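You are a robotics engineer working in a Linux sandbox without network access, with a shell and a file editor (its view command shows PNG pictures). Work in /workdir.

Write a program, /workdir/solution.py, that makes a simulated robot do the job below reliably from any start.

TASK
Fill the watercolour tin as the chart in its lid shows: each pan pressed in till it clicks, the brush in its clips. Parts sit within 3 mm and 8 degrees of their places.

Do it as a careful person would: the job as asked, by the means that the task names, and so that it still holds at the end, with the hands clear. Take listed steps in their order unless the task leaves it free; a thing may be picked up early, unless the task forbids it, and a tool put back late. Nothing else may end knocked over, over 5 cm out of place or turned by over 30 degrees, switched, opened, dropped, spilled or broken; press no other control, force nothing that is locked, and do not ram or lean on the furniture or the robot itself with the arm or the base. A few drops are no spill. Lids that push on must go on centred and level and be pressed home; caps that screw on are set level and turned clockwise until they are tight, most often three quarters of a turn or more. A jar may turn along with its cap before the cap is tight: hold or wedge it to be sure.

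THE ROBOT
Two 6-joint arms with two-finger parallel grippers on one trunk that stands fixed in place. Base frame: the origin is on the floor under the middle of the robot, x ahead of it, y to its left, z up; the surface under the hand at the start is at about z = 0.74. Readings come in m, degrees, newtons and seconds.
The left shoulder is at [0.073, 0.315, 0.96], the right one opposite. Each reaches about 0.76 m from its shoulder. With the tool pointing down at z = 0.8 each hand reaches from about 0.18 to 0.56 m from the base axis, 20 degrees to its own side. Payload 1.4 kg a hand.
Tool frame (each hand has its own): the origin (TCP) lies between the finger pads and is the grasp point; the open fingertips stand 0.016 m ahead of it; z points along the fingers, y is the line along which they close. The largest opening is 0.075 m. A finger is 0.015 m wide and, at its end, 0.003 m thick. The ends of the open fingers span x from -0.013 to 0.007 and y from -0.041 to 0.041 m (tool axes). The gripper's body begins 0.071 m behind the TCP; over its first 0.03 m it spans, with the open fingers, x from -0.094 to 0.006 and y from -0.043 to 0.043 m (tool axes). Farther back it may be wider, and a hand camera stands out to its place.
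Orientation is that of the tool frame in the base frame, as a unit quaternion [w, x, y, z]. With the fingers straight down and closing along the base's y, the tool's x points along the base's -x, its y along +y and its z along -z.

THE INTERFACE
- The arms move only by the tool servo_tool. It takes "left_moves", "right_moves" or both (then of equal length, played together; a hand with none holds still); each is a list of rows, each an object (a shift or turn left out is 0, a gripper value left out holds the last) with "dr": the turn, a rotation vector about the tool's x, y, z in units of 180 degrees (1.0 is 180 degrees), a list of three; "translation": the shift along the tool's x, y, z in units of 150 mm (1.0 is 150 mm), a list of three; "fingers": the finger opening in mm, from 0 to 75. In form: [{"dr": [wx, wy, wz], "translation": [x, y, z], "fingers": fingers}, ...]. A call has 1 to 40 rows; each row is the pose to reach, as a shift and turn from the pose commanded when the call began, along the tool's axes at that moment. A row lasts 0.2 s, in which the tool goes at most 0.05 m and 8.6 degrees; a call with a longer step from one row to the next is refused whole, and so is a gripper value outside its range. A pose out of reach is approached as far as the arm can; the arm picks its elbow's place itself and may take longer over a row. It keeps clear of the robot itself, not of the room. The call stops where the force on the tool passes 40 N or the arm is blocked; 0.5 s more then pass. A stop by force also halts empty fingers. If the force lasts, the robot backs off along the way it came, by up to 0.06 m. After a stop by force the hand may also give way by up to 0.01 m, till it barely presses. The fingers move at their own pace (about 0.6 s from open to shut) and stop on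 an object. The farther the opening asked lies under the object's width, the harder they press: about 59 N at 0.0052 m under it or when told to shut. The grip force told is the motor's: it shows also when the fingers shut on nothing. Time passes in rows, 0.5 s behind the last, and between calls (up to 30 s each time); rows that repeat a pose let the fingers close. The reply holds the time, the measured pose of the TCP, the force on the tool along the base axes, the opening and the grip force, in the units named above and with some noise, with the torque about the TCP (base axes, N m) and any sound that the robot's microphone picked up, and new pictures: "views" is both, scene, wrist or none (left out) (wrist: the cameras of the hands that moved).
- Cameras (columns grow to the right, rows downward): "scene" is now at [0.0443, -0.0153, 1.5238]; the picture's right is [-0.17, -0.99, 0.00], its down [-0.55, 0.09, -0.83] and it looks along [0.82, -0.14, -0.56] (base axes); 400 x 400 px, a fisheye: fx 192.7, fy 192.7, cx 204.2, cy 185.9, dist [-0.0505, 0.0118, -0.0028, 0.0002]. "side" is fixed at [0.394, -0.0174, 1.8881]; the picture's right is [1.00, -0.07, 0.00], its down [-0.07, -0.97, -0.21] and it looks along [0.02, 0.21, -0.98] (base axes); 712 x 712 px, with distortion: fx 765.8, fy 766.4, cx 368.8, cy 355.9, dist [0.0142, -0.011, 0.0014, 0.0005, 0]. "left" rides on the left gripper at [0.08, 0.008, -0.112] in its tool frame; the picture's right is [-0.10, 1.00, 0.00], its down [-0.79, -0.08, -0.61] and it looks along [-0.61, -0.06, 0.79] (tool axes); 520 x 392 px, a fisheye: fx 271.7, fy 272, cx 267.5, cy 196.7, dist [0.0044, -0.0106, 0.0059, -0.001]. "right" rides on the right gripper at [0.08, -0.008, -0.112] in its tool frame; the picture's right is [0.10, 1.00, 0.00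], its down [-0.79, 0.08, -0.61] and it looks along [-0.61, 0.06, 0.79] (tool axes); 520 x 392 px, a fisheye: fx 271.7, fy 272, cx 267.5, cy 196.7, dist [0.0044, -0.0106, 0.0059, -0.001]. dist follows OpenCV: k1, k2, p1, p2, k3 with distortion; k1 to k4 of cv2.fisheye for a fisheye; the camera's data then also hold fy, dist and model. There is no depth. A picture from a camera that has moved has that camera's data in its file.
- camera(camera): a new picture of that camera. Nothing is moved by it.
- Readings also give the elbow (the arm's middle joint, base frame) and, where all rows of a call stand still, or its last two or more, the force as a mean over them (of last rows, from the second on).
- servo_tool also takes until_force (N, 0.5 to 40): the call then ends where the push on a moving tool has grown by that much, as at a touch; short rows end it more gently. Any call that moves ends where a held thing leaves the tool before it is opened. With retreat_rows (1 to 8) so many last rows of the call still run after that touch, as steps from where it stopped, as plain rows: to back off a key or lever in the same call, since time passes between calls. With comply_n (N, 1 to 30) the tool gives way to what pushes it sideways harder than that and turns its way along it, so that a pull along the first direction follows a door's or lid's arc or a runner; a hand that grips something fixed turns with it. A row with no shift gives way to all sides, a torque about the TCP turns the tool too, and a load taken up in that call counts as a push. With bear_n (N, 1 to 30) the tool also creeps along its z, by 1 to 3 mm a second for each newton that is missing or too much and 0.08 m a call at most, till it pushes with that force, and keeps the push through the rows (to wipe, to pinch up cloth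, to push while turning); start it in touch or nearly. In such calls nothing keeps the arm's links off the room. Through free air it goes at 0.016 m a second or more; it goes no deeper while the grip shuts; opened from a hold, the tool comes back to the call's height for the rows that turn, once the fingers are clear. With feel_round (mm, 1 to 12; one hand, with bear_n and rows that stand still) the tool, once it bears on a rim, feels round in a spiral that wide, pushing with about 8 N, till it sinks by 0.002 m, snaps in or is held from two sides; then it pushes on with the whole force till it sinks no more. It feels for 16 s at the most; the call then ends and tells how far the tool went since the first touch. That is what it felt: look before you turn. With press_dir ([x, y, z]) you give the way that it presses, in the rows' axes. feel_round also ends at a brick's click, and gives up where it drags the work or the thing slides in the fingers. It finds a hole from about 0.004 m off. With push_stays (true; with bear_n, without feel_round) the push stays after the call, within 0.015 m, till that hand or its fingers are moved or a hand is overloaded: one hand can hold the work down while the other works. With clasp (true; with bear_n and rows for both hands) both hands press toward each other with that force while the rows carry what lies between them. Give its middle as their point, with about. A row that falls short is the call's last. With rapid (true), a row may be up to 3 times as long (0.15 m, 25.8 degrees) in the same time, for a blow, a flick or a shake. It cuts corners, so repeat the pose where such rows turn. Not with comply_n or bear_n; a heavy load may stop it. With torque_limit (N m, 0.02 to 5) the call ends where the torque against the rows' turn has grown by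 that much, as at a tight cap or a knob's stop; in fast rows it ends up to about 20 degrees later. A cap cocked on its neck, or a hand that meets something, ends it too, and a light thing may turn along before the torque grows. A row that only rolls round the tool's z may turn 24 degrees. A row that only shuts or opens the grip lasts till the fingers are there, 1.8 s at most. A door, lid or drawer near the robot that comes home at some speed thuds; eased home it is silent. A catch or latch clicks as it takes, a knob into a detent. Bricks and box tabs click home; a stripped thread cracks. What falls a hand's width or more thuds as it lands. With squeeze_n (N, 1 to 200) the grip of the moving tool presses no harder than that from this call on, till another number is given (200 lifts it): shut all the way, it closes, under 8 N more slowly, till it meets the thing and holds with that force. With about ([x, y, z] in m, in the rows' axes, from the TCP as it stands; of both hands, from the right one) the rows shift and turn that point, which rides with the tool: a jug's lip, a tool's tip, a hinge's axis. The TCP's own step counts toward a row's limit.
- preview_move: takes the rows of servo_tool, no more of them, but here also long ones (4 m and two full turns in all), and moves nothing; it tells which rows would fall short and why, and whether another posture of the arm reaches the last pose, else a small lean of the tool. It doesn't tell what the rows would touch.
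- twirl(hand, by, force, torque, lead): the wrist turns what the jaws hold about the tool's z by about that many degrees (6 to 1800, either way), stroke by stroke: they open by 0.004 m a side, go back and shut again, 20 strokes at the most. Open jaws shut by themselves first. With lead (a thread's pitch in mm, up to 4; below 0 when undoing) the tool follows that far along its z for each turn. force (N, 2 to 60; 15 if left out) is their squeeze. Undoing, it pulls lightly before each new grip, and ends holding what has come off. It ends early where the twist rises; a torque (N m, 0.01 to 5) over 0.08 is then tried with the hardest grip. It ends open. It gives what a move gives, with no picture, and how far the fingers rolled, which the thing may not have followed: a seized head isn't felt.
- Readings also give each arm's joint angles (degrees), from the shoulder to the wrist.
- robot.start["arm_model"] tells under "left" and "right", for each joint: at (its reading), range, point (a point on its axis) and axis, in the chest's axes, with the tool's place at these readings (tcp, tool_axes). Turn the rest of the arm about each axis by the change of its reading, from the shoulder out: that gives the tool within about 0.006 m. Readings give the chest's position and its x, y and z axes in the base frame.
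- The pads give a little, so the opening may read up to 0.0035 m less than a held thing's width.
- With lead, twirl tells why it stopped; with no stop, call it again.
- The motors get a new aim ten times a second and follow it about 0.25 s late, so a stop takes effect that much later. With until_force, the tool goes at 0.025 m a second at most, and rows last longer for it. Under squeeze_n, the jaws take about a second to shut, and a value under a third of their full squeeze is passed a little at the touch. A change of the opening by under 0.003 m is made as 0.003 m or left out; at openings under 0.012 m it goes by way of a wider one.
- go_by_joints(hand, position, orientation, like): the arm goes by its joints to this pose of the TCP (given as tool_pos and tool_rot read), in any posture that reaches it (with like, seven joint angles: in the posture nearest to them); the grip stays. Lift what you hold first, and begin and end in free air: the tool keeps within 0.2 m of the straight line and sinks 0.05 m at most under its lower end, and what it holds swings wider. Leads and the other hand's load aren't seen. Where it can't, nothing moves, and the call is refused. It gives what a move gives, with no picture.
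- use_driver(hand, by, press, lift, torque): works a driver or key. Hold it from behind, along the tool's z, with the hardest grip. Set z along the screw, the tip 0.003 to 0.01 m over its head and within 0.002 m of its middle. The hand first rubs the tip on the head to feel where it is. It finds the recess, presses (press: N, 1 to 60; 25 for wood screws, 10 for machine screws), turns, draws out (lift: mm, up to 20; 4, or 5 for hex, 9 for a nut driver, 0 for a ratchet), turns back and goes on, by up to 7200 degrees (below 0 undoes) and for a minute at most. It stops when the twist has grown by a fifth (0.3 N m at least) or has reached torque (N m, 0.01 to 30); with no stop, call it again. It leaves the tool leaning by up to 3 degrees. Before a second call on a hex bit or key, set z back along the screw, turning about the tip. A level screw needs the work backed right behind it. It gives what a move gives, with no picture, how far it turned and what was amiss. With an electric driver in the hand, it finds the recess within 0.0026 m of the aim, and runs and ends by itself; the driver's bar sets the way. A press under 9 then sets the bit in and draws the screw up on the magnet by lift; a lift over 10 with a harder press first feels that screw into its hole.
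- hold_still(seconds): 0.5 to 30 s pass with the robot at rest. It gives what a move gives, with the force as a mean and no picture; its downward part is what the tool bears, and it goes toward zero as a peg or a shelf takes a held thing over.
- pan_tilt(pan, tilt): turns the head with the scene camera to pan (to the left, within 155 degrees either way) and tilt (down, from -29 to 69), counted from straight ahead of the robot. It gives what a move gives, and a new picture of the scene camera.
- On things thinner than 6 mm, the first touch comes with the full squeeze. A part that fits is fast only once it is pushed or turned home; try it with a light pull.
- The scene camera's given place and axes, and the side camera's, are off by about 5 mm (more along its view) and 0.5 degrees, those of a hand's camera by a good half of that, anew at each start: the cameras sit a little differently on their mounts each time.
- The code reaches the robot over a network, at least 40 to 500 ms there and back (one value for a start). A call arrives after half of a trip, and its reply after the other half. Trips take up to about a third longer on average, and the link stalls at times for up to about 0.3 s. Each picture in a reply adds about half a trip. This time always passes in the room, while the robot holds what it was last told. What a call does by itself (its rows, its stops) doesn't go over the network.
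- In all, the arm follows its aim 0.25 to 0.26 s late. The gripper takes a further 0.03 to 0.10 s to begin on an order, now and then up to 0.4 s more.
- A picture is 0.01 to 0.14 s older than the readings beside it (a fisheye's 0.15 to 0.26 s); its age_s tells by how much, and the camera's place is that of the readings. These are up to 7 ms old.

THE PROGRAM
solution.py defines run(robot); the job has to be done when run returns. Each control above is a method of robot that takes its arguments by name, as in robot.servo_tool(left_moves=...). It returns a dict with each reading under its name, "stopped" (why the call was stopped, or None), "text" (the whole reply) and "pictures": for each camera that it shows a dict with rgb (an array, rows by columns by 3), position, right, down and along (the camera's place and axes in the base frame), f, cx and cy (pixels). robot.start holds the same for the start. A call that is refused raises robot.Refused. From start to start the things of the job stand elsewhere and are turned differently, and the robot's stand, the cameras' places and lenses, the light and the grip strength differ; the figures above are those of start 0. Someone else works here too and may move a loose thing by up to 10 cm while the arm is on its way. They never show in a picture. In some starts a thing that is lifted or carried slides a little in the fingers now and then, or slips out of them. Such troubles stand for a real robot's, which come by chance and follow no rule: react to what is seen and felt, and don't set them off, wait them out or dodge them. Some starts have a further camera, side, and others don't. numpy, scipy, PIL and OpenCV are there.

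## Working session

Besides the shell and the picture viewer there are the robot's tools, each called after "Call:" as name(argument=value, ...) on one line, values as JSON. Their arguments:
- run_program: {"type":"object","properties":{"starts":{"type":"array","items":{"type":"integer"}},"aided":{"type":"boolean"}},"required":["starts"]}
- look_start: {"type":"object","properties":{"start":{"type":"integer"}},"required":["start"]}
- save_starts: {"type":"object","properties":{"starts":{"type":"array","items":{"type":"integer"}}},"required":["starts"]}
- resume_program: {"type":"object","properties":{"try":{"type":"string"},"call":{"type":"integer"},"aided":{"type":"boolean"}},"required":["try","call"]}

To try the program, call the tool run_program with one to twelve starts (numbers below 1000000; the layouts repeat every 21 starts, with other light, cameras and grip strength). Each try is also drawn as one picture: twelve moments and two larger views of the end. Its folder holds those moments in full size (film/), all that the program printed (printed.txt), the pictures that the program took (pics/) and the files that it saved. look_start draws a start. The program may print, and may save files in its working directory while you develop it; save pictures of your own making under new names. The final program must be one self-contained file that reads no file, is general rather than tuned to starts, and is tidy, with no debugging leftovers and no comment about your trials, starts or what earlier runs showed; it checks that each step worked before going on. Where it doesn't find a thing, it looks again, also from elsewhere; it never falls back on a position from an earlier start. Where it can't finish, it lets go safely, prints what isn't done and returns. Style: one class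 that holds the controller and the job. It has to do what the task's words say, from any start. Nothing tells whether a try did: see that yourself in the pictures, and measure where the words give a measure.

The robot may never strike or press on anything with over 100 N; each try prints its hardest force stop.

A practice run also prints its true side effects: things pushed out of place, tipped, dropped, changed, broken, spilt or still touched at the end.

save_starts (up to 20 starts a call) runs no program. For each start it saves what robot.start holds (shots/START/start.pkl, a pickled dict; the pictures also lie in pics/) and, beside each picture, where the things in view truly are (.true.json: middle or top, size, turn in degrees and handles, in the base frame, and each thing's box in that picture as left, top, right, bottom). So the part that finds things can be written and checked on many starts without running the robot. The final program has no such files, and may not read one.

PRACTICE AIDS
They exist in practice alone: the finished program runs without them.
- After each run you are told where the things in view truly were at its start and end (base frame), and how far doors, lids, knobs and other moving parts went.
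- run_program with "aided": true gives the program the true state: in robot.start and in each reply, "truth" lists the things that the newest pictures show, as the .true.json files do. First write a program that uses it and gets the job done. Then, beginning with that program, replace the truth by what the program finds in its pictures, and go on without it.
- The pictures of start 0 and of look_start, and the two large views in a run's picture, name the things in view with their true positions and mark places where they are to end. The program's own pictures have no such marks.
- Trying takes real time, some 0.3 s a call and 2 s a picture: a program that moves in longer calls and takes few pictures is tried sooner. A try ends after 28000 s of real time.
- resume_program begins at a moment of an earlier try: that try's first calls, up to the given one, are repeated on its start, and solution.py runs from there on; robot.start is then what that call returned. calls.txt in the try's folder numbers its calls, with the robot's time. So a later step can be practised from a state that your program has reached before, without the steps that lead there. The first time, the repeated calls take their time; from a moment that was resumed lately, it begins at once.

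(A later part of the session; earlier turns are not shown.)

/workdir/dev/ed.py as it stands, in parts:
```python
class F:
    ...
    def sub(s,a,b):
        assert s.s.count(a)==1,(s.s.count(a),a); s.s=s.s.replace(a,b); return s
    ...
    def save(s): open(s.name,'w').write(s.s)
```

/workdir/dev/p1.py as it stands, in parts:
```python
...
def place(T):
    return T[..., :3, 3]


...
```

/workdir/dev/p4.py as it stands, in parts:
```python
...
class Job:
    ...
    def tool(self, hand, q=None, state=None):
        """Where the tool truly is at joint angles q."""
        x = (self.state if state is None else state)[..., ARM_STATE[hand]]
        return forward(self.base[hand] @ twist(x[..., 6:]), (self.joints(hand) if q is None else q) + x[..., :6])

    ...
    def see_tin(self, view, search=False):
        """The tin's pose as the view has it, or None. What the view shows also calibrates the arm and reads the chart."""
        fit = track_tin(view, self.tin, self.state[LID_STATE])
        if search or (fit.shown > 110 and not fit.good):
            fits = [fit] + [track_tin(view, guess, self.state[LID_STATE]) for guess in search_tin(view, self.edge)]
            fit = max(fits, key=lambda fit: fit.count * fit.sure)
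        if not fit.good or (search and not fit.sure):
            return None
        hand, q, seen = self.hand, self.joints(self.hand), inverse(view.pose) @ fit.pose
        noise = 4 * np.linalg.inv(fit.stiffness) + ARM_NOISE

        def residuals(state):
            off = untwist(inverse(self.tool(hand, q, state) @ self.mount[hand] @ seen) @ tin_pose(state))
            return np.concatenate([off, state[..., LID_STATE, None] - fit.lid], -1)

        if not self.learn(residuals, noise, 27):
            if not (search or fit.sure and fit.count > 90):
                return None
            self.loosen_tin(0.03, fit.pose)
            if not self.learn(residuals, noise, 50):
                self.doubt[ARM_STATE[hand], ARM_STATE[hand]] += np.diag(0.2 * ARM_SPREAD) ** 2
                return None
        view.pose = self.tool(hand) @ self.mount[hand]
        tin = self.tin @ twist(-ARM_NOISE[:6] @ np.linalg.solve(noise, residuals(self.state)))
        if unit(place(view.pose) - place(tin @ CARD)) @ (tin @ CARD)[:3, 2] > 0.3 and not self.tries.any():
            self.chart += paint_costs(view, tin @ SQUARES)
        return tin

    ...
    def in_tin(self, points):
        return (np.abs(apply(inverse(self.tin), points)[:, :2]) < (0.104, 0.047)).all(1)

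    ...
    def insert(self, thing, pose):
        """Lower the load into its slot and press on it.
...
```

View /workdir/dev/m1.png

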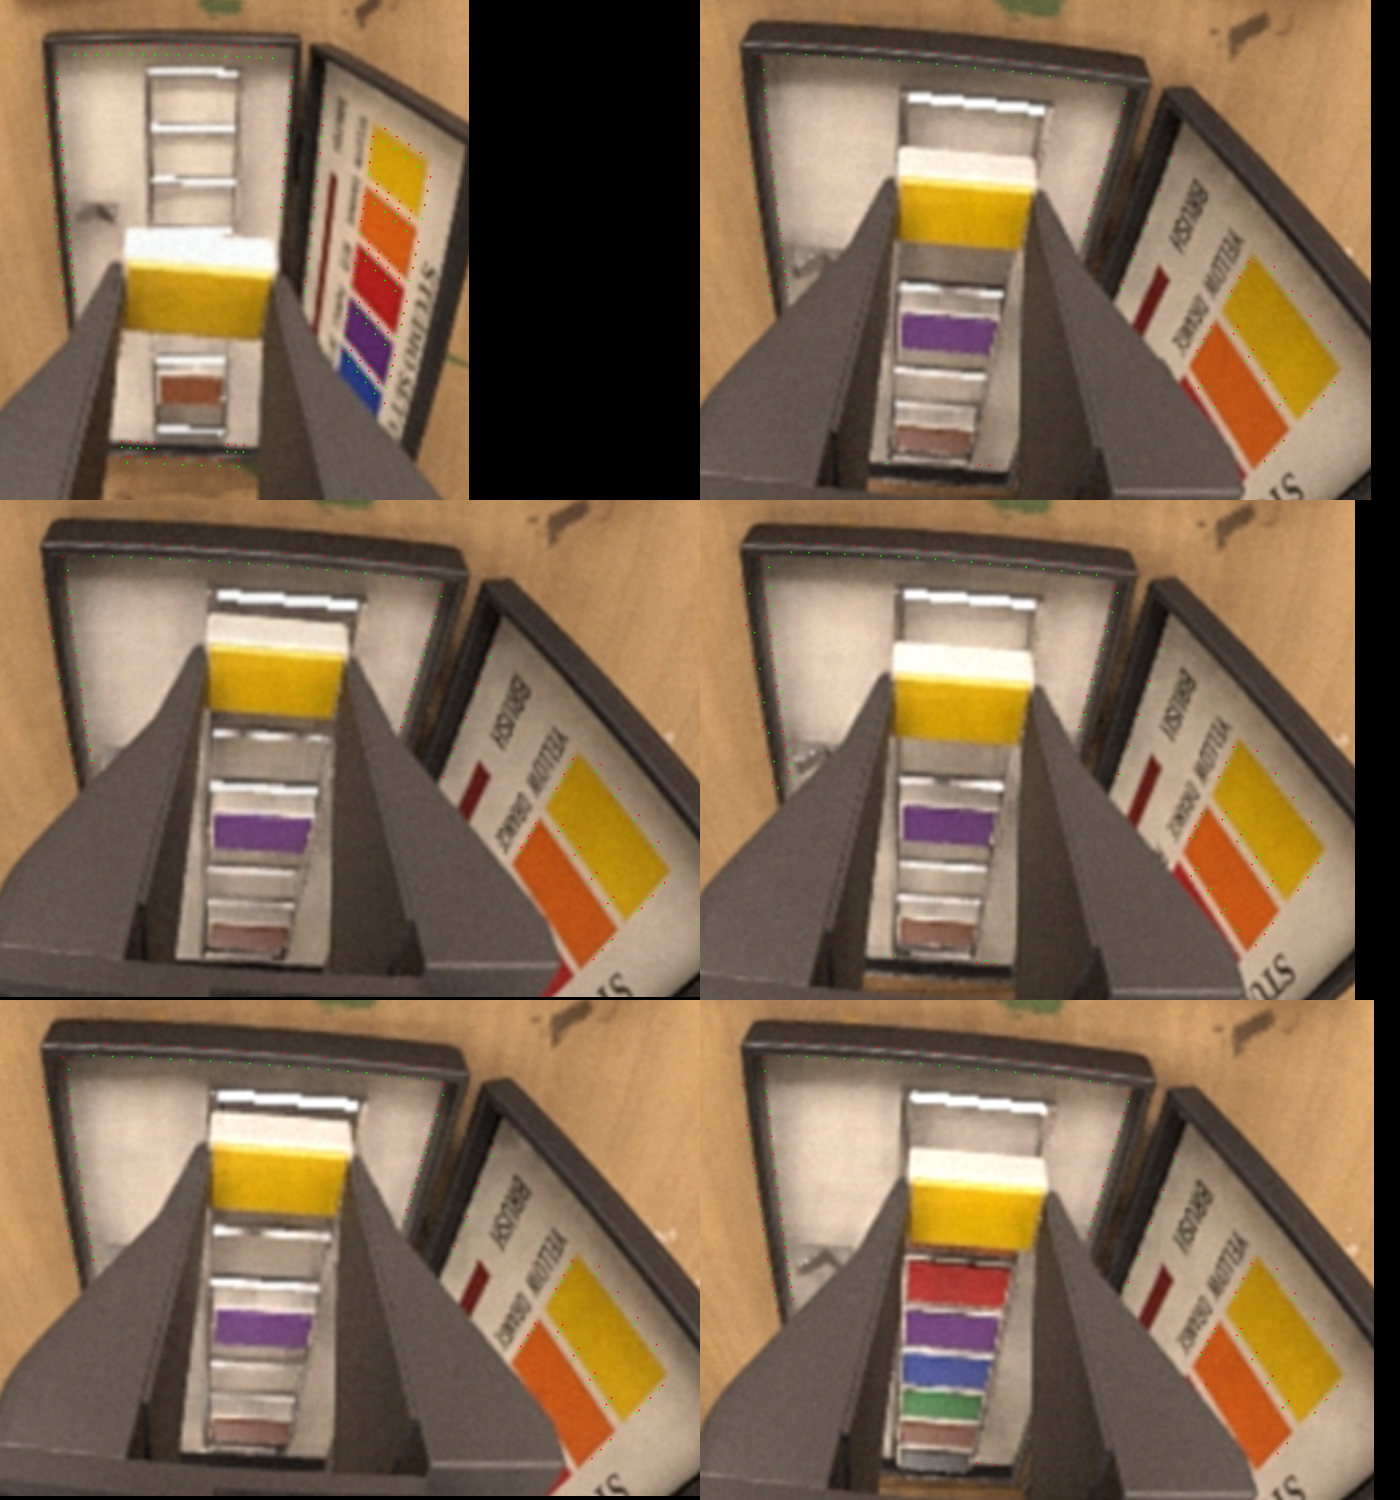

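```bash
cd /workdir/dev; cat > /tmp/e.py <<'E'
import sys; sys.path.insert(0,'/workdir/dev')
from ed import F
F('p4.py').sub('''            if not (search or fit.sure and fit.count > 90):
                return None
''','''            if not fit.sure or not (search or fit.count > 90 or self.in_tin(place(self.tool(hand))[None])[0]):
                return None
''').save()
E
python /tmp/e.py; export OPENBLAS_NUM_THREADS=1; (python e14.py 030_start25 030_start23 &  python e14.py 030_start31 030_start36 028_start28 028_start22; wait)
cat > build.sh <<'E'
#!/bin/bash
# build.sh OUT : concatenate the parts
cd /workdir/dev
python - "$1" <<'P'
import sys,re
parts=[open(f'p{i}.py').read() for i in (1,2,3,4)]
out=parts[0].rstrip('\n')+'\n'
for p in parts[1:]:
    out+='\n\n'+re.sub(r'^from p\d import \*\n+','',p).rstrip('\n')+'\n'
open(sys.argv[1],'w').write(open('head.txt').read()+out)
P
E
chmod +x build.sh; cat > head.txt <<'E'
"""Fill a watercolour tin as the chart in its lid shows.

The hand cameras find the tin, the pans and the brush. Each view of the tin also calibrates the arm that took it.
A thing is gripped, lined up over its slot by eye and pressed home: a pan counts as done once it has clicked, the
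brush once it is seen in its clips. What cannot go straight to its slot is set down and gripped anew.
"""
E
./build.sh /workdir/dev/built.py; python -c "import built"; wc built.py; cat p3.py
```

```text
030_start25 unseen [] jumps [16, 18] lid err -0.70 max 2.70 err [-2.2 -0.4] [0.9 1.5] 23s
030_start23 unseen [180] jumps [123] lid err -0.35 max 2.15 err [-0.1 -0.7] [1.  0.8] 37s
030_start31 unseen [] jumps [14] lid err -0.23 max 0.54 err [ 0.4 -1. ] [0.9 1.2] 16s
030_start36 unseen [409] jumps [427] lid err -0.18 max 1.78 err [ 1.  -0.4] [1.3 1. ] 21s
028_start28 unseen [] jumps [] lid err -0.25 max 0.50 err [ 0.3 -0.4] [0.7 0.7] 23s
028_start22 unseen [] jumps [] lid err -0.28 max 0.53 err [-0.6 -0.5] [1.2 0.6] 14s
 1860 12304 98185 built.py
from p2 import *


# ---------------------------------------------------------------- colours

# Each material: its colour beside the table's wood, and its spread in saturation, hue and brightness.
MATERIALS = {
    "yellow": ((267, 219, 52), (0.09, 0.02, 0.25)),
    "orange": ((252, 148, 76), (0.075, 0.017, 0.15)),
    "red": ((220, 68, 60), (0.1, 0.025, 0.25)),
    "purple": ((125, 76, 154), (0.065, 0.025, 0.3)),
    "blue": ((66, 87, 170), (0.1, 0.025, 0.3)),
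    "green": ((60, 137, 70), (0.1, 0.035, 0.3)),
    "brown": ((153, 95, 62), (0.055, 0.013, 0.17)),
    "black": ((62, 57, 50), (0.06, 0.025, 0.3)),
    "pink": ((266, 163, 188), (0.035, 0.018, 0.22)),
    "turquoise": ((62, 160, 150), (0.09, 0.025, 0.33)),
    "white": ((185, 171, 150), (0.05, 0.014, 0.33)),
    "wood": ((199, 160, 108), (0.028, 0.013, 0.35)),
}
NAMES = list(MATERIALS)
BLACK, WHITE, WOOD = map(NAMES.index, ("black", "white", "wood"))
SHADES, SPREADS = (np.array(column, np.float32) for column in zip(*MATERIALS.values()))
GROUND_LIGHT = {WOOD: SHADES[WOOD].sum(), WHITE: 600}
WORK_AREA = np.array([(0.26, -0.4), (0.66, 0.5)])


def tone(rgb):
    """Chroma (a complex number) and brightness of colours."""
    r, g, b = np.moveaxis(np.maximum(rgb, 0) + 8, -1, 0)
    return (r - g + 1j * (r + g - 2 * b) / 1.732) / (r + g + b), np.log(np.maximum(np.maximum(r, g), b))


def unlikeness(rgb):
    """How unlike each material colours are, as a negative log likelihood."""
    (chroma, level), (own_chroma, own_level) = tone(rgb[..., None, :]), tone(SHADES)
    off = (chroma - own_chroma) * (np.abs(own_chroma) / own_chroma)
    level = level - own_level
    level[..., BLACK] = np.maximum(level[..., BLACK], 0)
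    square = (off.real / SPREADS[:, 0]) ** 2 + (off.imag / SPREADS[:, 1]) ** 2 + (level / SPREADS[:, 2]) ** 2
    return 5 * np.log1p(square / 7) + np.log(SPREADS.prod(1) / SPREADS[WOOD].prod())


def classify(view):
    """Add to the view the gain that gives the wood its usual colour, and each pixel's odds for each material."""
    points = grid(*np.linspace(*WORK_AREA, 50).T, [TABLE])
    uv = project(view, points)
    seen = in_sight(view, uv)
    near = np.argsort(norm(points[seen] - place(view.pose)))[:1200]
    colours = sample(view.rgb, uv[seen][near]).astype(np.float32)
    warm = colours[colours[:, 0] > 1.45 * colours[:, 2] + 10]
    view.gain = SHADES[WOOD] / np.median(warm, 0) if len(warm) > 20 else np.ones(3, np.float32)
    likely = np.exp(-unlikeness(cv2.GaussianBlur(view.rgb * view.gain, (0, 0), 0.7)))
    view.odds = (255 * likely / (likely.sum(-1, keepdims=True) + 1e-4)).astype(np.uint8)


def evidence(view, materials):
    """A map from -1 to 1 of whether a pixel shows one of the materials; 0 where the view is masked."""
    return (view.odds[..., materials].sum(-1, dtype=np.float32) / 127.5 - 1) * view.free


def far_edge(view):
    """How far ahead the table's wood ends."""
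    ahead = np.arange(0.45, 0.75, 0.003)
    wood = sample(evidence(view, [WOOD]), project(view, grid(ahead, np.arange(-0.4, 0.45, 0.01), [TABLE])))
    wood = wood.reshape(len(ahead), -1).mean(1)
    return ahead[np.argmin(np.convolve(wood, [1, 1, 1, 0, -1, -1, -1], "valid")) + 3]


def cabinet_end(view, edge):
    """How far to the right the cabinet behind the table may reach."""
    across = np.arange(-0.4, 0.45, 0.01)
    wood = sample(evidence(view, [WOOD]), project(view, grid(edge + np.arange(0.015, 0.046, 0.005), across, [CABINET_TOP])))
    return across[np.argmax(wood.reshape(-1, len(across)).mean(0) > 0)] - 0.04


def paint_costs(view, poses):
    """How much worse than the best one each paint explains the patch at each pose, lit like the white beside it."""
    spots = grid((-0.004, 0, 0.004), (-0.003, 0, 0.003), [0])
    uv = project(view, apply(poses[:, None] @ shift([(0, 0, 0), (0, -0.0235, 0)]), spots))
    patch, white = np.median(sample(view.rgb, uv), 2).swapaxes(0, 1) * view.gain
    costs = unlikeness(patch * (225 / white.mean(1, keepdims=True).clip(110, 280)))[:, :WHITE]
    return np.minimum(costs - costs.min(1, keepdims=True), 8) * in_sight(view, uv).all((1, 2))[:, None]


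def search_tin(view, edge, count=4):
    """The poses on the table, short of its far edge, at which a tin would best explain the colours in the view, best first."""
    border = lambda x, y, z: np.vstack([grid(np.linspace(-x, x, 9), (-y, y), [z]),
                                        grid((-x, x), np.linspace(-y, y, 5)[1:-1], [z])])
    outside = border(0.113, 0.056, 0.006)
    parts = [grid(np.linspace(-0.092, 0.092, 8), (-0.035, -0.018, 0.034), [FLOOR]),
             grid(WELL_X, [WELL_Y], [FLOOR]), border(0.1015, 0.0445, 0.012), outside[outside[:, 1] < 0.05],
             apply(CARD, grid(np.linspace(-0.09, 0.09, 7), (0.015, 0.033, 0.08), [0])), place(SQUARES)]
    solid, paint = list(range(WOOD)), list(range(WHITE))
    maps = {side: [evidence(view, m) for m in materials] for side, materials in (
        (True, ([WHITE], solid, solid, [WOOD], [WHITE], paint)),
        (False, ([WHITE, BLACK], solid, solid, [WOOD], [BLACK], [BLACK])))}

    def score(places, blur):
        poses = shift(places * (1, 1, 0) + TABLE * UP) @ spin(2, places[:, 2])
        card = poses @ CARD
        facing = (unit(place(view.pose) - place(card)) * card[:, :3, 2]).sum(1)
        sums = np.zeros((len(parts), len(places)))
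        for side, images in maps.items():
            these = (facing > 0) == side
            seen = (inverse(view.pose) @ poses[these]).astype(np.float32)
            for row, points, image in zip(sums, parts, images):
                row[these] = sample(cv2.GaussianBlur(image, (0, 0), blur), pixels(view, apply(seen, points))).sum(1)
        return poses, sums[:4].sum(0) + sums[4:].sum(0) * np.minimum(2 * np.abs(facing), 1)

    per_metre = view.focal[0] / (place(view.pose)[2] - TABLE)
    places = grid(np.arange(0.28, 0.63, 0.016), np.arange(-0.28, 0.29, 0.016), np.arange(0, 360, 12) * DEG)
    places = places[places[:, 0] + 0.103 * np.abs(np.cos(places[:, 2])) + 0.046 * np.abs(np.sin(places[:, 2])) < edge]
    total, best = score(places, 0.005 * per_metre)[1], []
    for _ in range(count):
        at = places[total.argmax()]
        total[(norm(places[:, :2] - at[:2]) < 0.05) & (np.cos(places[:, 2] - at[2]) > 0.7)] = -np.inf
        for size in (0.005, 0.0025, 0.0012):
            around = at + grid(*[range(-3, 4)] * 3) * (size, size, 10 * size)
            poses, near = score(around, 0.5 * size * per_metre)
            at = around[near.argmax()]
        best.append((near.max(), poses[near.argmax()]))
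    return [pose for _, pose in sorted(best, key=lambda item: -item[0])]


# ---------------------------------------------------------------- the pans

PAN = np.array([0.0095, 0.015, 0.006])
BOARD = 0.008
CORNERS = grid((-1, 1), (-1, 1), (-1, 1))
FACES = np.array([[0, 1, 3, 2], [4, 6, 7, 5], [0, 4, 5, 1], [2, 3, 7, 6], [0, 2, 6, 4], [1, 5, 7, 3]])
PAN_BODY = CORNERS * (0.0094, 0.0149, 0.00525) - (0, 0, 0.00075)
PAN_PAINT = CORNERS * (0.0083, 0.0141, 0.00075) + (0, 0, 0.00525)
LEANS = np.array([(0, 0), (0, 20), (25, 0), (47, 0), (22, 16), (22, -16), (90, 0), (90, 18), (90, -18), (180, 0),
                  (0, 90)]) * DEG
ATTITUDES = (spin(2, np.arange(0, 360, 15) * DEG) @ (spin(0, LEANS[:, 1]) @ spin(1, LEANS[:, 0]))[:, None])


def face_cover(corners, directions, blur):
    """How much each face of a box (corners in the camera's frame) covers each direction."""
    faces = corners[..., FACES, :]
    outward = np.cross(faces[..., 1, :] - faces[..., 0, :], faces[..., 2, :] - faces[..., 0, :])
    facing = (outward * faces[..., 0, :]).sum(-1) < 0
    borders = unit(np.cross(np.roll(faces[facing], -1, -2), faces[facing])) * (0.85 / blur)
    inside = np.tanh(borders.astype(np.float32) @ directions.T.astype(np.float32))
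    covered = np.zeros(facing.shape + (len(directions),), np.float32)
    covered[facing] = np.maximum(inside[:, :2] + inside[:, 2:], 0).prod(1) / 4
    return covered


def pan_layers(poses, directions, blur):
    """How much the body's six faces, the paint's sides and the paint's top cover each direction."""
    body, paint = (face_cover(apply(poses, box), directions, blur) for box in (PAN_BODY, PAN_PAINT))
    body[:, 5] = np.maximum(body[:, 5] - paint.sum(1), 0)
    paint *= (np.maximum(1 - body.sum(1), 0) / np.maximum(paint.sum(1), 1e-3)).clip(0, 1)[:, None]
    return np.concatenate([body, paint[:, :4].sum(1, keepdims=True), paint[:, 5:]], 1)


def pan_patch(view, poses, image):
    """The pixels in and around pans (camera frame): directions, colours, and sectors for the background."""
    outline = pixels(view, apply(poses, CORNERS * PAN)).reshape(-1, 2)
    mask = np.zeros_like(view.free)
    hull = cv2.convexHull(np.round(outline).astype(np.int32))
    cv2.fillConvexPoly(mask, hull, 1)
    cv2.polylines(mask, [hull], True, 1, 7)
    rows, columns = np.nonzero(mask & view.free)
    uv = np.stack([columns, rows], 1)
    bearing = np.arctan2(*(uv - outline.mean(0)).T) * 6 / np.pi
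    sectors = np.maximum(1 - np.abs((bearing - np.arange(12)[:, None] + 6) % 12 - 6), 0)
    return rays(view, uv), image[rows, columns] * view.gain, sectors.astype(np.float32)


def draw_pan(patch, poses, blur):
    """Draw a pan at each pose, each face in the colour that fits best. Gives misfits, colours and areas."""
    directions, seen, sectors = patch
    layers = pan_layers(poses, directions, blur)
    layers = np.concatenate([layers, sectors * np.maximum(1 - layers.sum(1, keepdims=True), 0)], 1)
    colours = np.linalg.solve(layers @ layers.swapaxes(1, 2) + 0.01 * np.eye(20, dtype=np.float32), layers @ seen)
    return (layers.swapaxes(1, 2) @ colours - seen).reshape(len(poses), -1), colours, layers.sum(-1)


def fit_pan(view, guess, spread, blurs=(1.6, 0.6)):
    """The pose near the guess at which a drawn pan matches the picture; spread is along the pan's own axes."""
    start = pose = inverse(view.pose) @ guess
    for blur in blurs:
        patch = pan_patch(view, pose, cv2.GaussianBlur(view.rgb, (0, 0), blur))
        if len(patch[0]) < 80:
            break
        x, _ = least_squares(lambda x: draw_pan(patch, pose @ twist(x), np.hypot(blur, 0.75) / view.focal[0])[0],
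                             [2e-3] * 3 + [1e-4] * 3, spread, untwist(inverse(start) @ pose), 40.0)
        pose = pose @ twist(x)
    return view.pose @ pose


def straightness(view, image, pose):
    """For each face of a pan (camera frame), the share of its outline that shows as a straight edge; and its area."""
    uv = pixels(view, np.concatenate([apply(pose, PAN_BODY)[FACES[:5]], apply(pose, PAN_PAINT)[FACES[5:]]]))
    sides = np.roll(uv, -1, 1) - uv
    along = unit(sides)[:, :, None]
    across = along[..., ::-1] * (-1, 1)
    points = (uv[:, :, None] + sides[:, :, None] * np.linspace(0.2, 0.8, 6)[:, None]
              + across * np.linspace(-1, 1, 5).reshape(-1, 1, 1, 1, 1))
    rise, drift = (norm(sample(image, points + step) - sample(image, points - step)) for step in (across, along))
    shown = in_sight(view, points)
    shares = (np.clip(10 * (rise - 3 * drift), 0, 1) * shown).sum(-1) / (shown.sum(-1) + 0.5)
    return shares.max(0).mean(1), np.maximum(sides[:, 0, 1] * sides[:, 1, 0] - sides[:, 0, 0] * sides[:, 1, 1], 0)


def judge_pans(view, poses):
    """Sightings of a pan at each pose: how badly it fits, how much of it shows and what its colour is."""
    levels = cv2.GaussianBlur(np.log(view.rgb * view.gain + 20), (0, 0), 0.7)
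    seen = inverse(view.pose) @ poses
    patch = pan_patch(view, seen, cv2.GaussianBlur(view.rgb, (0, 0), 0.6))
    misfits, colours, areas = draw_pan(patch, seen, 0.95 / view.focal[0])
    plain = np.sum((patch[1] - patch[1].mean(0)) ** 2) + 1 if len(patch[1]) else 1
    sightings = []
    for pose, local, misfit, colour, area in zip(poses, seen, misfits, colours, areas + 1e-6):
        outline = cv2.convexHull(pixels(view, apply(local, CORNERS * PAN)).astype(np.float32))
        paint = area[6:8] @ colour[6:8] / area[6:8].sum()
        as_other = unlikeness(colour)
        bare_ground = (as_other[8:, view.ground] < as_other[8:].min(1) + 1.5) & (area[8:] > 0.5)
        light = np.quantile(colour[8:][bare_ground].sum(1), 0.8) / GROUND_LIGHT[view.ground] if bare_ground.any() else 1
        as_paint = unlikeness(paint / np.clip(light, 0.6, 1.4) ** 0.6)
        if as_paint.argmin() in (BLACK, WHITE):
            rimmed = colour[5].sum() > 1.4 * paint.sum() and (pose[2, 2] > 0.5 or paint.max() < 55)
            as_paint[BLACK] = as_paint.min() + (0 if rimmed else 4)
        lit = np.outer(pose[2, :3], (-1, 1)).ravel() > 0.8
        as_body = np.where(lit, as_other[:6, WHITE], as_other[:6, [BLACK, WHITE]].min(1))
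        stray = np.clip(as_body - as_other[:6, :WHITE].min(1), 0, 4) @ area[:6]
        bare = np.clip(as_paint[:WHITE].min() - as_paint.min(), 0, 4)
        _, axis, angle = resting(pose)
        unusual = (angle > DEG) + (axis == 1) + 2 * (pose[2, 2] < -0.5)
        misfit = np.sum(misfit ** 2) / plain * (1 + (stray + bare * area[6:8].sum()) / area[:8].sum())
        shares, sizes = straightness(view, levels, local)
        shares = shares[sizes >= 0.4 * sizes.max()]
        sightings.append(SimpleNamespace(
            view=view, pose=pose, misfit=misfit, cost=np.log(misfit + 0.003) + 0.17 * unusual, paint=area[6:8].sum(),
            shown=area[:8].sum() / cv2.contourArea(outline) / 0.9,
            alone=bare_ground @ area[8:] / area[8:].sum(), straight=shares.max(), boxy=shares.mean(),
            colour=np.minimum(as_paint[:WHITE] - as_paint[:WHITE].min(), 8)
            * np.clip(area[7] / 150 - 0.3, 0, 1) * (1 - bare / 4)))
    return sightings


def resting(pose):
    """The pose turned so that the axis nearest to the vertical is vertical; that axis, and the angle turned."""
    axis = np.abs(pose[2, :3]).argmax()
    up = pose[:3, axis] * np.sign(pose[2, axis])
    angle = np.arccos(min(up[2], 1))
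    turn = Rotation.from_rotvec(unit(np.cross(up, UP)) * angle).as_matrix()
    return frame(turn @ pose[:3, :3], place(pose)), axis, angle


def underside(pose):
    """How high above the table the lowest corner of a pan is."""
    return pose[2, 3] - np.abs(pose[2, :3]) @ PAN - TABLE


def refit_pan(view, pose, turn=0.2, lift=0.004):
    """Fit a pan from a pose, allowing for about this much turn and lift; one that lies flat stays so."""
    _, axis, angle = resting(pose)
    upward = np.arange(3) == axis
    return fit_pan(view, pose, np.r_[np.where(upward | (angle > DEG), turn, 1e-5), np.where(upward, lift, 0.004)])


def best_pan(view, guesses):
    """The best sighting from any of the guesses; in the tin, a pan most likely sits in a well."""
    fits = [fit_pan(view, guess, [0.2] * 3 + [0.004] * 3) for guess in guesses]
    best = min(judge_pans(view, np.array(fits)), key=lambda sighting: sighting.misfit).pose
    starts = [best, resting(best)[0]] + [resting(fit)[0] for fit in fits if abs(fit[2, 0]) > 0.9][:1]
    if best[2, 2] < 0.5:
        line = unit(place(best) - place(view.pose))
        mirrored = frame((np.eye(3) - 2 * np.outer(line, line)) @ best[:3, :3] * (-1, 1, 1), place(best))
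        starts.append(resting(mirrored)[0])
    starts += [start @ spin(1, np.pi) for start in starts if start[2, 2] < 0.5]
    fits = [refit_pan(view, start) for start in starts]
    fits = [fit for fit in fits if not DEG < resting(fit)[2] < (12 if view.ground == WOOD else 25) * DEG]
    wells = sorted(view.wells, key=lambda well: norm(project(view, place(well)) - project(view, place(best))))[:1]
    sightings = judge_pans(view, np.array(fits + wells))
    sightings[-1].cost -= 0.45 * len(wells)
    return min(sightings, key=lambda sighting: sighting.cost)


def is_pan(sighting):
    """Whether a sighting is of a pan rather than of a stain, a shadow or an edge."""
    if abs(sighting.pose[2, 3] - TABLE - 0.014) > 0.022:
        return False
    if sighting.view.ground == WHITE:
        return sighting.shown > 0.45 and sighting.paint > 40 and sighting.misfit < 0.4 and sighting.straight > 0.4
    straight = sighting.straight if sighting.colour.max() > 3 else sighting.boxy
    return sighting.shown > 0.6 and sighting.alone > 0.4 and straight > 0.5 + 0.5 * sighting.misfit


def track_paint(view, guess, paint, spread):
    """Fit the outline of a pan's paint. Gives the pose and the number of edge points that fit."""
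    rgb, tint = cv2.GaussianBlur(view.rgb * view.gain / SHADES[WHITE], (0, 0), 0.6), SHADES[paint] / SHADES[WHITE]
    pale = rgb.min(2)
    dull = pale if paint == BLACK else 1 - rgb @ unit(tint - tint.mean())
    start = pose = inverse(view.pose) @ guess
    half = PAN_PAINT[-1]
    for reach in (6, 3, 2, 1.5):
        eye, found = place(inverse(pose)), []
        for out in np.array([(1, 0, 0), (-1, 0, 0), (0, 1, 0), (0, -1, 0)]):
            middle = half * (out + UP) - 0.0005 * UP * (eye @ out > half @ np.abs(out))
            along = 0.85 * half * np.cross(UP, out)
            edges = edge_points([(middle - along, middle + along, out, 10)])
            uv, normals = edge_normals(view, pose, edges)
            offset, contrast = find_edges(pale if eye @ out > 0.04 else dull, uv, normals, reach)
            found.append((edges[0], uv + (offset[:, None] + 0.3) * normals, normals, contrast > 0.04))
        points, uv, normals, clear = map(np.concatenate, zip(*found))
        clear &= in_sight(view, uv - 2.5 * normals)

        def residuals(x):
            return ((pixels(view, apply(pose @ twist(x), points)) - uv) * normals).sum(-1) * clear * 0.22

        x, _ = least_squares(residuals, [1e-4] * 3 + [1e-5] * 3, spread, untwist(inverse(start) @ pose), reach / 6)
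        good = clear & (np.abs(residuals(x)) < 0.25)
        pose = pose @ twist(x)
    return SimpleNamespace(pose=view.pose @ pose, count=good.sum())


def turn_between(a, b):
    """The angle between two attitudes of a pan, which looks the same turned end for end."""
    return norm(untwist(inverse(a) @ b @ spin(2, [0, np.pi]))[:, :3]).min()


def fuse(sightings):
    """The attitude that suits the latest sightings best, at the point nearest to all their lines of sight."""
    sightings = sightings[-4:]
    attitudes = []
    for sighting in sorted(sightings, key=lambda s: norm(place(s.pose) - place(s.view.pose)) / s.shown ** 2):
        if all(turn_between(sighting.pose, other) > 9 * DEG for other in attitudes):
            attitudes.append(sighting.pose)
    options = [[s if turn_between(s.pose, attitude) < 9 * DEG else
                judge_pans(s.view, refit_pan(s.view, frame(attitude[:3, :3], place(s.pose)), 0.02)[None])[0]
                for s in sightings] for attitude in attitudes]
    best = np.argmin([sum(s.cost for s in option) for option in options])
    weights, points = [], [place(s.pose) for s in options[best]]
    for s, point in zip(sightings, points):
        line = point - place(s.view.pose)
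        weights.append(np.linalg.inv(np.eye(3) * (0.008 * norm(line)) ** 2 + np.outer(line, line) * (0.015 + 0.2 * s.misfit) ** 2))
    point = np.linalg.solve(sum(weights), sum(w @ p for w, p in zip(weights, points)))
    return frame(attitudes[best][:3, :3], point), options[best]


def guess_pans(view, point, paint_map, white_map):
    """For each way of lying, the pose near a point that covers most paint and white; the best few, with scores."""
    seen = inverse(view.pose) @ shift(point)
    step = 0.0016 * view.focal[0] / norm(place(seen))
    centre = pixels(view, place(seen))
    uv, moves = centre + step * grid(range(-12, 13), range(-12, 13)), step * grid(range(-5, 6), range(-5, 6))
    layers = pan_layers((seen @ ATTITUDES).reshape(-1, 4, 4), rays(view, uv), 0.4 * step / view.focal[0])
    scores = sum(part.sum(1) @ sample(image, uv + moves[:, None]).T
                 for part, image in ((layers[:, 6:], paint_map), (layers[:, :6], white_map))).reshape(len(LEANS), -1)
    guesses = []
    for lean in np.argsort(-scores.max(1)):
        yaw, move = divmod(scores[lean].argmax(), len(moves))
        guesses.append((scores[lean].max(), shift(on_level(view, centre + moves[move], point[2])) @ ATTITUDES[lean, yaw]))
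    return guesses


def on_level(view, uv, height):
    """The points at a height that show at pixels uv."""
    direction = rays(view, uv) @ view.pose[:3, :3].T
    return place(view.pose) + direction * ((height - place(view.pose)[2]) / np.minimum(direction[..., 2:], -1e-3))


def find_pans(view, wanted):
    """The pans that the view shows at the places for which wanted(points) holds."""
    white_map = np.clip(evidence(view, [WHITE]), -0.6, 1 if view.ground == WOOD else 0.1)
    seeds = []
    for k in view.sought:
        blob = cv2.GaussianBlur(view.odds[..., k] * view.free / np.float32(255), (0, 0), 4)
        rows, columns = np.nonzero((blob > (0.35 if view.ground == WOOD or k == BLACK else 0.15)) & (blob >= cv2.dilate(blob, np.ones((15, 15)))))
        points = on_level(view, np.stack([columns, rows], 1), TABLE + 0.015)
        near = wanted(points) & (norm(points - place(view.pose)) < 0.36)
        seeds += [(k, point) for point in points[near]]
    found = []
    for k, point in seeds:
        if any(norm(point - place(pan.pose)) < 0.014 for pan in found):
            continue
        guesses = guess_pans(view, point - 0.005 * UP, evidence(view, [k] if k < WHITE else list(range(WHITE))), white_map)
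        if guesses[0][0] < (45 if view.ground == WOOD else 15) or any(norm(place(guesses[0][1]) - place(pan.pose)) < 0.008 for pan in found):
            continue
        pan = best_pan(view, [pose for _, pose in guesses[:3]])
        if is_pan(pan) and all(norm(place(pan.pose) - place(other.pose)) > 0.012 for other in found):
            found.append(pan)
    return found


# ---------------------------------------------------------------- the brush

BRUSH = np.array([0.066, 0.0045, 0.0045])
FERRULE = 0.036


def track_brush(view, guess, spread):
    """Fit the red handle's outline. Gives the pose (x to the tip), and the numbers of side points and ends that fit."""
    image = cv2.GaussianBlur(view.rgb @ (view.gain * np.float32([1, -1.35, 0])) + 100, (0, 0), 0.7)
    start = pose = inverse(view.pose) @ guess
    along = np.linspace(-0.062, FERRULE - 0.003, 25)
    radius = np.interp(along, (-0.066, -0.048), (0.0028, 0.0042))
    for reach in (8, 5, 3, 2, 1.5):
        eye = place(inverse(pose))
        near = unit(eye * (0, 1, 1))
        side, x = np.cross((1, 0, 0), near), np.eye(3)[0]
        edges = [(a * x + s * r * side, x, -s * side) for a, r in zip(along, radius) for s in (-1, 1)]
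        for s in (-0.001, 0, 0.001):
            edges += [(-0.066 * x + np.sign(eye[0] + 0.066) * 0.0027 * near + s * side, side, x),
                      (FERRULE * x + 0.004 * near + s * side, side, -x)]
        edges = np.array(edges).transpose(1, 0, 2)
        uv, normals = edge_normals(view, pose, edges)
        offset, contrast = find_edges(image, uv, normals, reach)
        clear = in_sight(view, uv + 2 * normals) & in_sight(view, uv - 2 * normals) & (contrast > 0.04)

        def residuals(step):
            moved = pixels(view, apply(pose @ twist(step), edges[0])) - uv
            return ((moved * normals).sum(-1) - offset) * clear

        step, _ = least_squares(residuals, [1e-4] * 3 + [1e-5] * 3, spread, untwist(inverse(start) @ pose), reach / 2)
        good = clear & (np.abs(residuals(step)) < 1.2)
        pose = pose @ twist(step)
    return SimpleNamespace(pose=view.pose @ pose, sides=good[:50].sum(), ends=int(good[50::2].any()) + int(good[51::2].any()))


def find_brush(view, wanted):
    """The brush, if the view shows all its handle at a place for which wanted(points) holds."""
    red = evidence(view, [NAMES.index("red")])
    rows, columns = np.nonzero(red[::3, ::3] > 0)
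    seeds = on_level(view, 3 * np.stack([columns, rows], 1), TABLE + 0.015)
    seeds = seeds[wanted(seeds) & (norm(seeds - place(view.pose)) < 0.36)]
    if not len(seeds):
        return None
    poses = (shift(seeds)[:, None] @ spin(2, np.arange(0, 360, 4) * DEG)).reshape(-1, 4, 4)
    seen = (inverse(view.pose) @ poses).astype(np.float32)
    parts = ((grid(np.linspace(-0.06, 0.032, 12), (-0.002, 0.002), [0]), red),
             (grid(np.linspace(-0.055, 0.03, 5), (-0.009, 0.009), [0]), -red),
             (grid((-0.074, 0.043), [0, 0], [0]), -red), (grid((0.042, 0.048), [0], [0]), evidence(view, [WHITE])))
    scores = sum(sample(image, pixels(view, apply(seen, points))).sum(1) for points, image in parts)
    spread = (1e-5, 1e-5, 0.1, 0.01, 0.01, 0.01)
    ways = track_brush(view, poses[scores.argmax()], spread).pose @ [np.eye(4), shift((FERRULE - BRUSH[0], 0, 0)) @ spin(2, np.pi)]
    head = project(view, apply(ways, grid(np.linspace(0.04, 0.06, 11), (-0.007, 0, 0.007), [0]))).reshape(2, -1, 3, 2)
    colours = sample(view.rgb, head).astype(float)
    contrast = (norm(colours - colours[:, :, 1:2])[..., ::2].min(2) * in_sight(view, head).all(2)).sum(1)
    fit = track_brush(view, ways[contrast.argmax()], spread)
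    return fit if scores.max() > 20 and fit.sides > 40 and fit.ends == 2 and contrast.max() > 1.5 * contrast.min() else None
```

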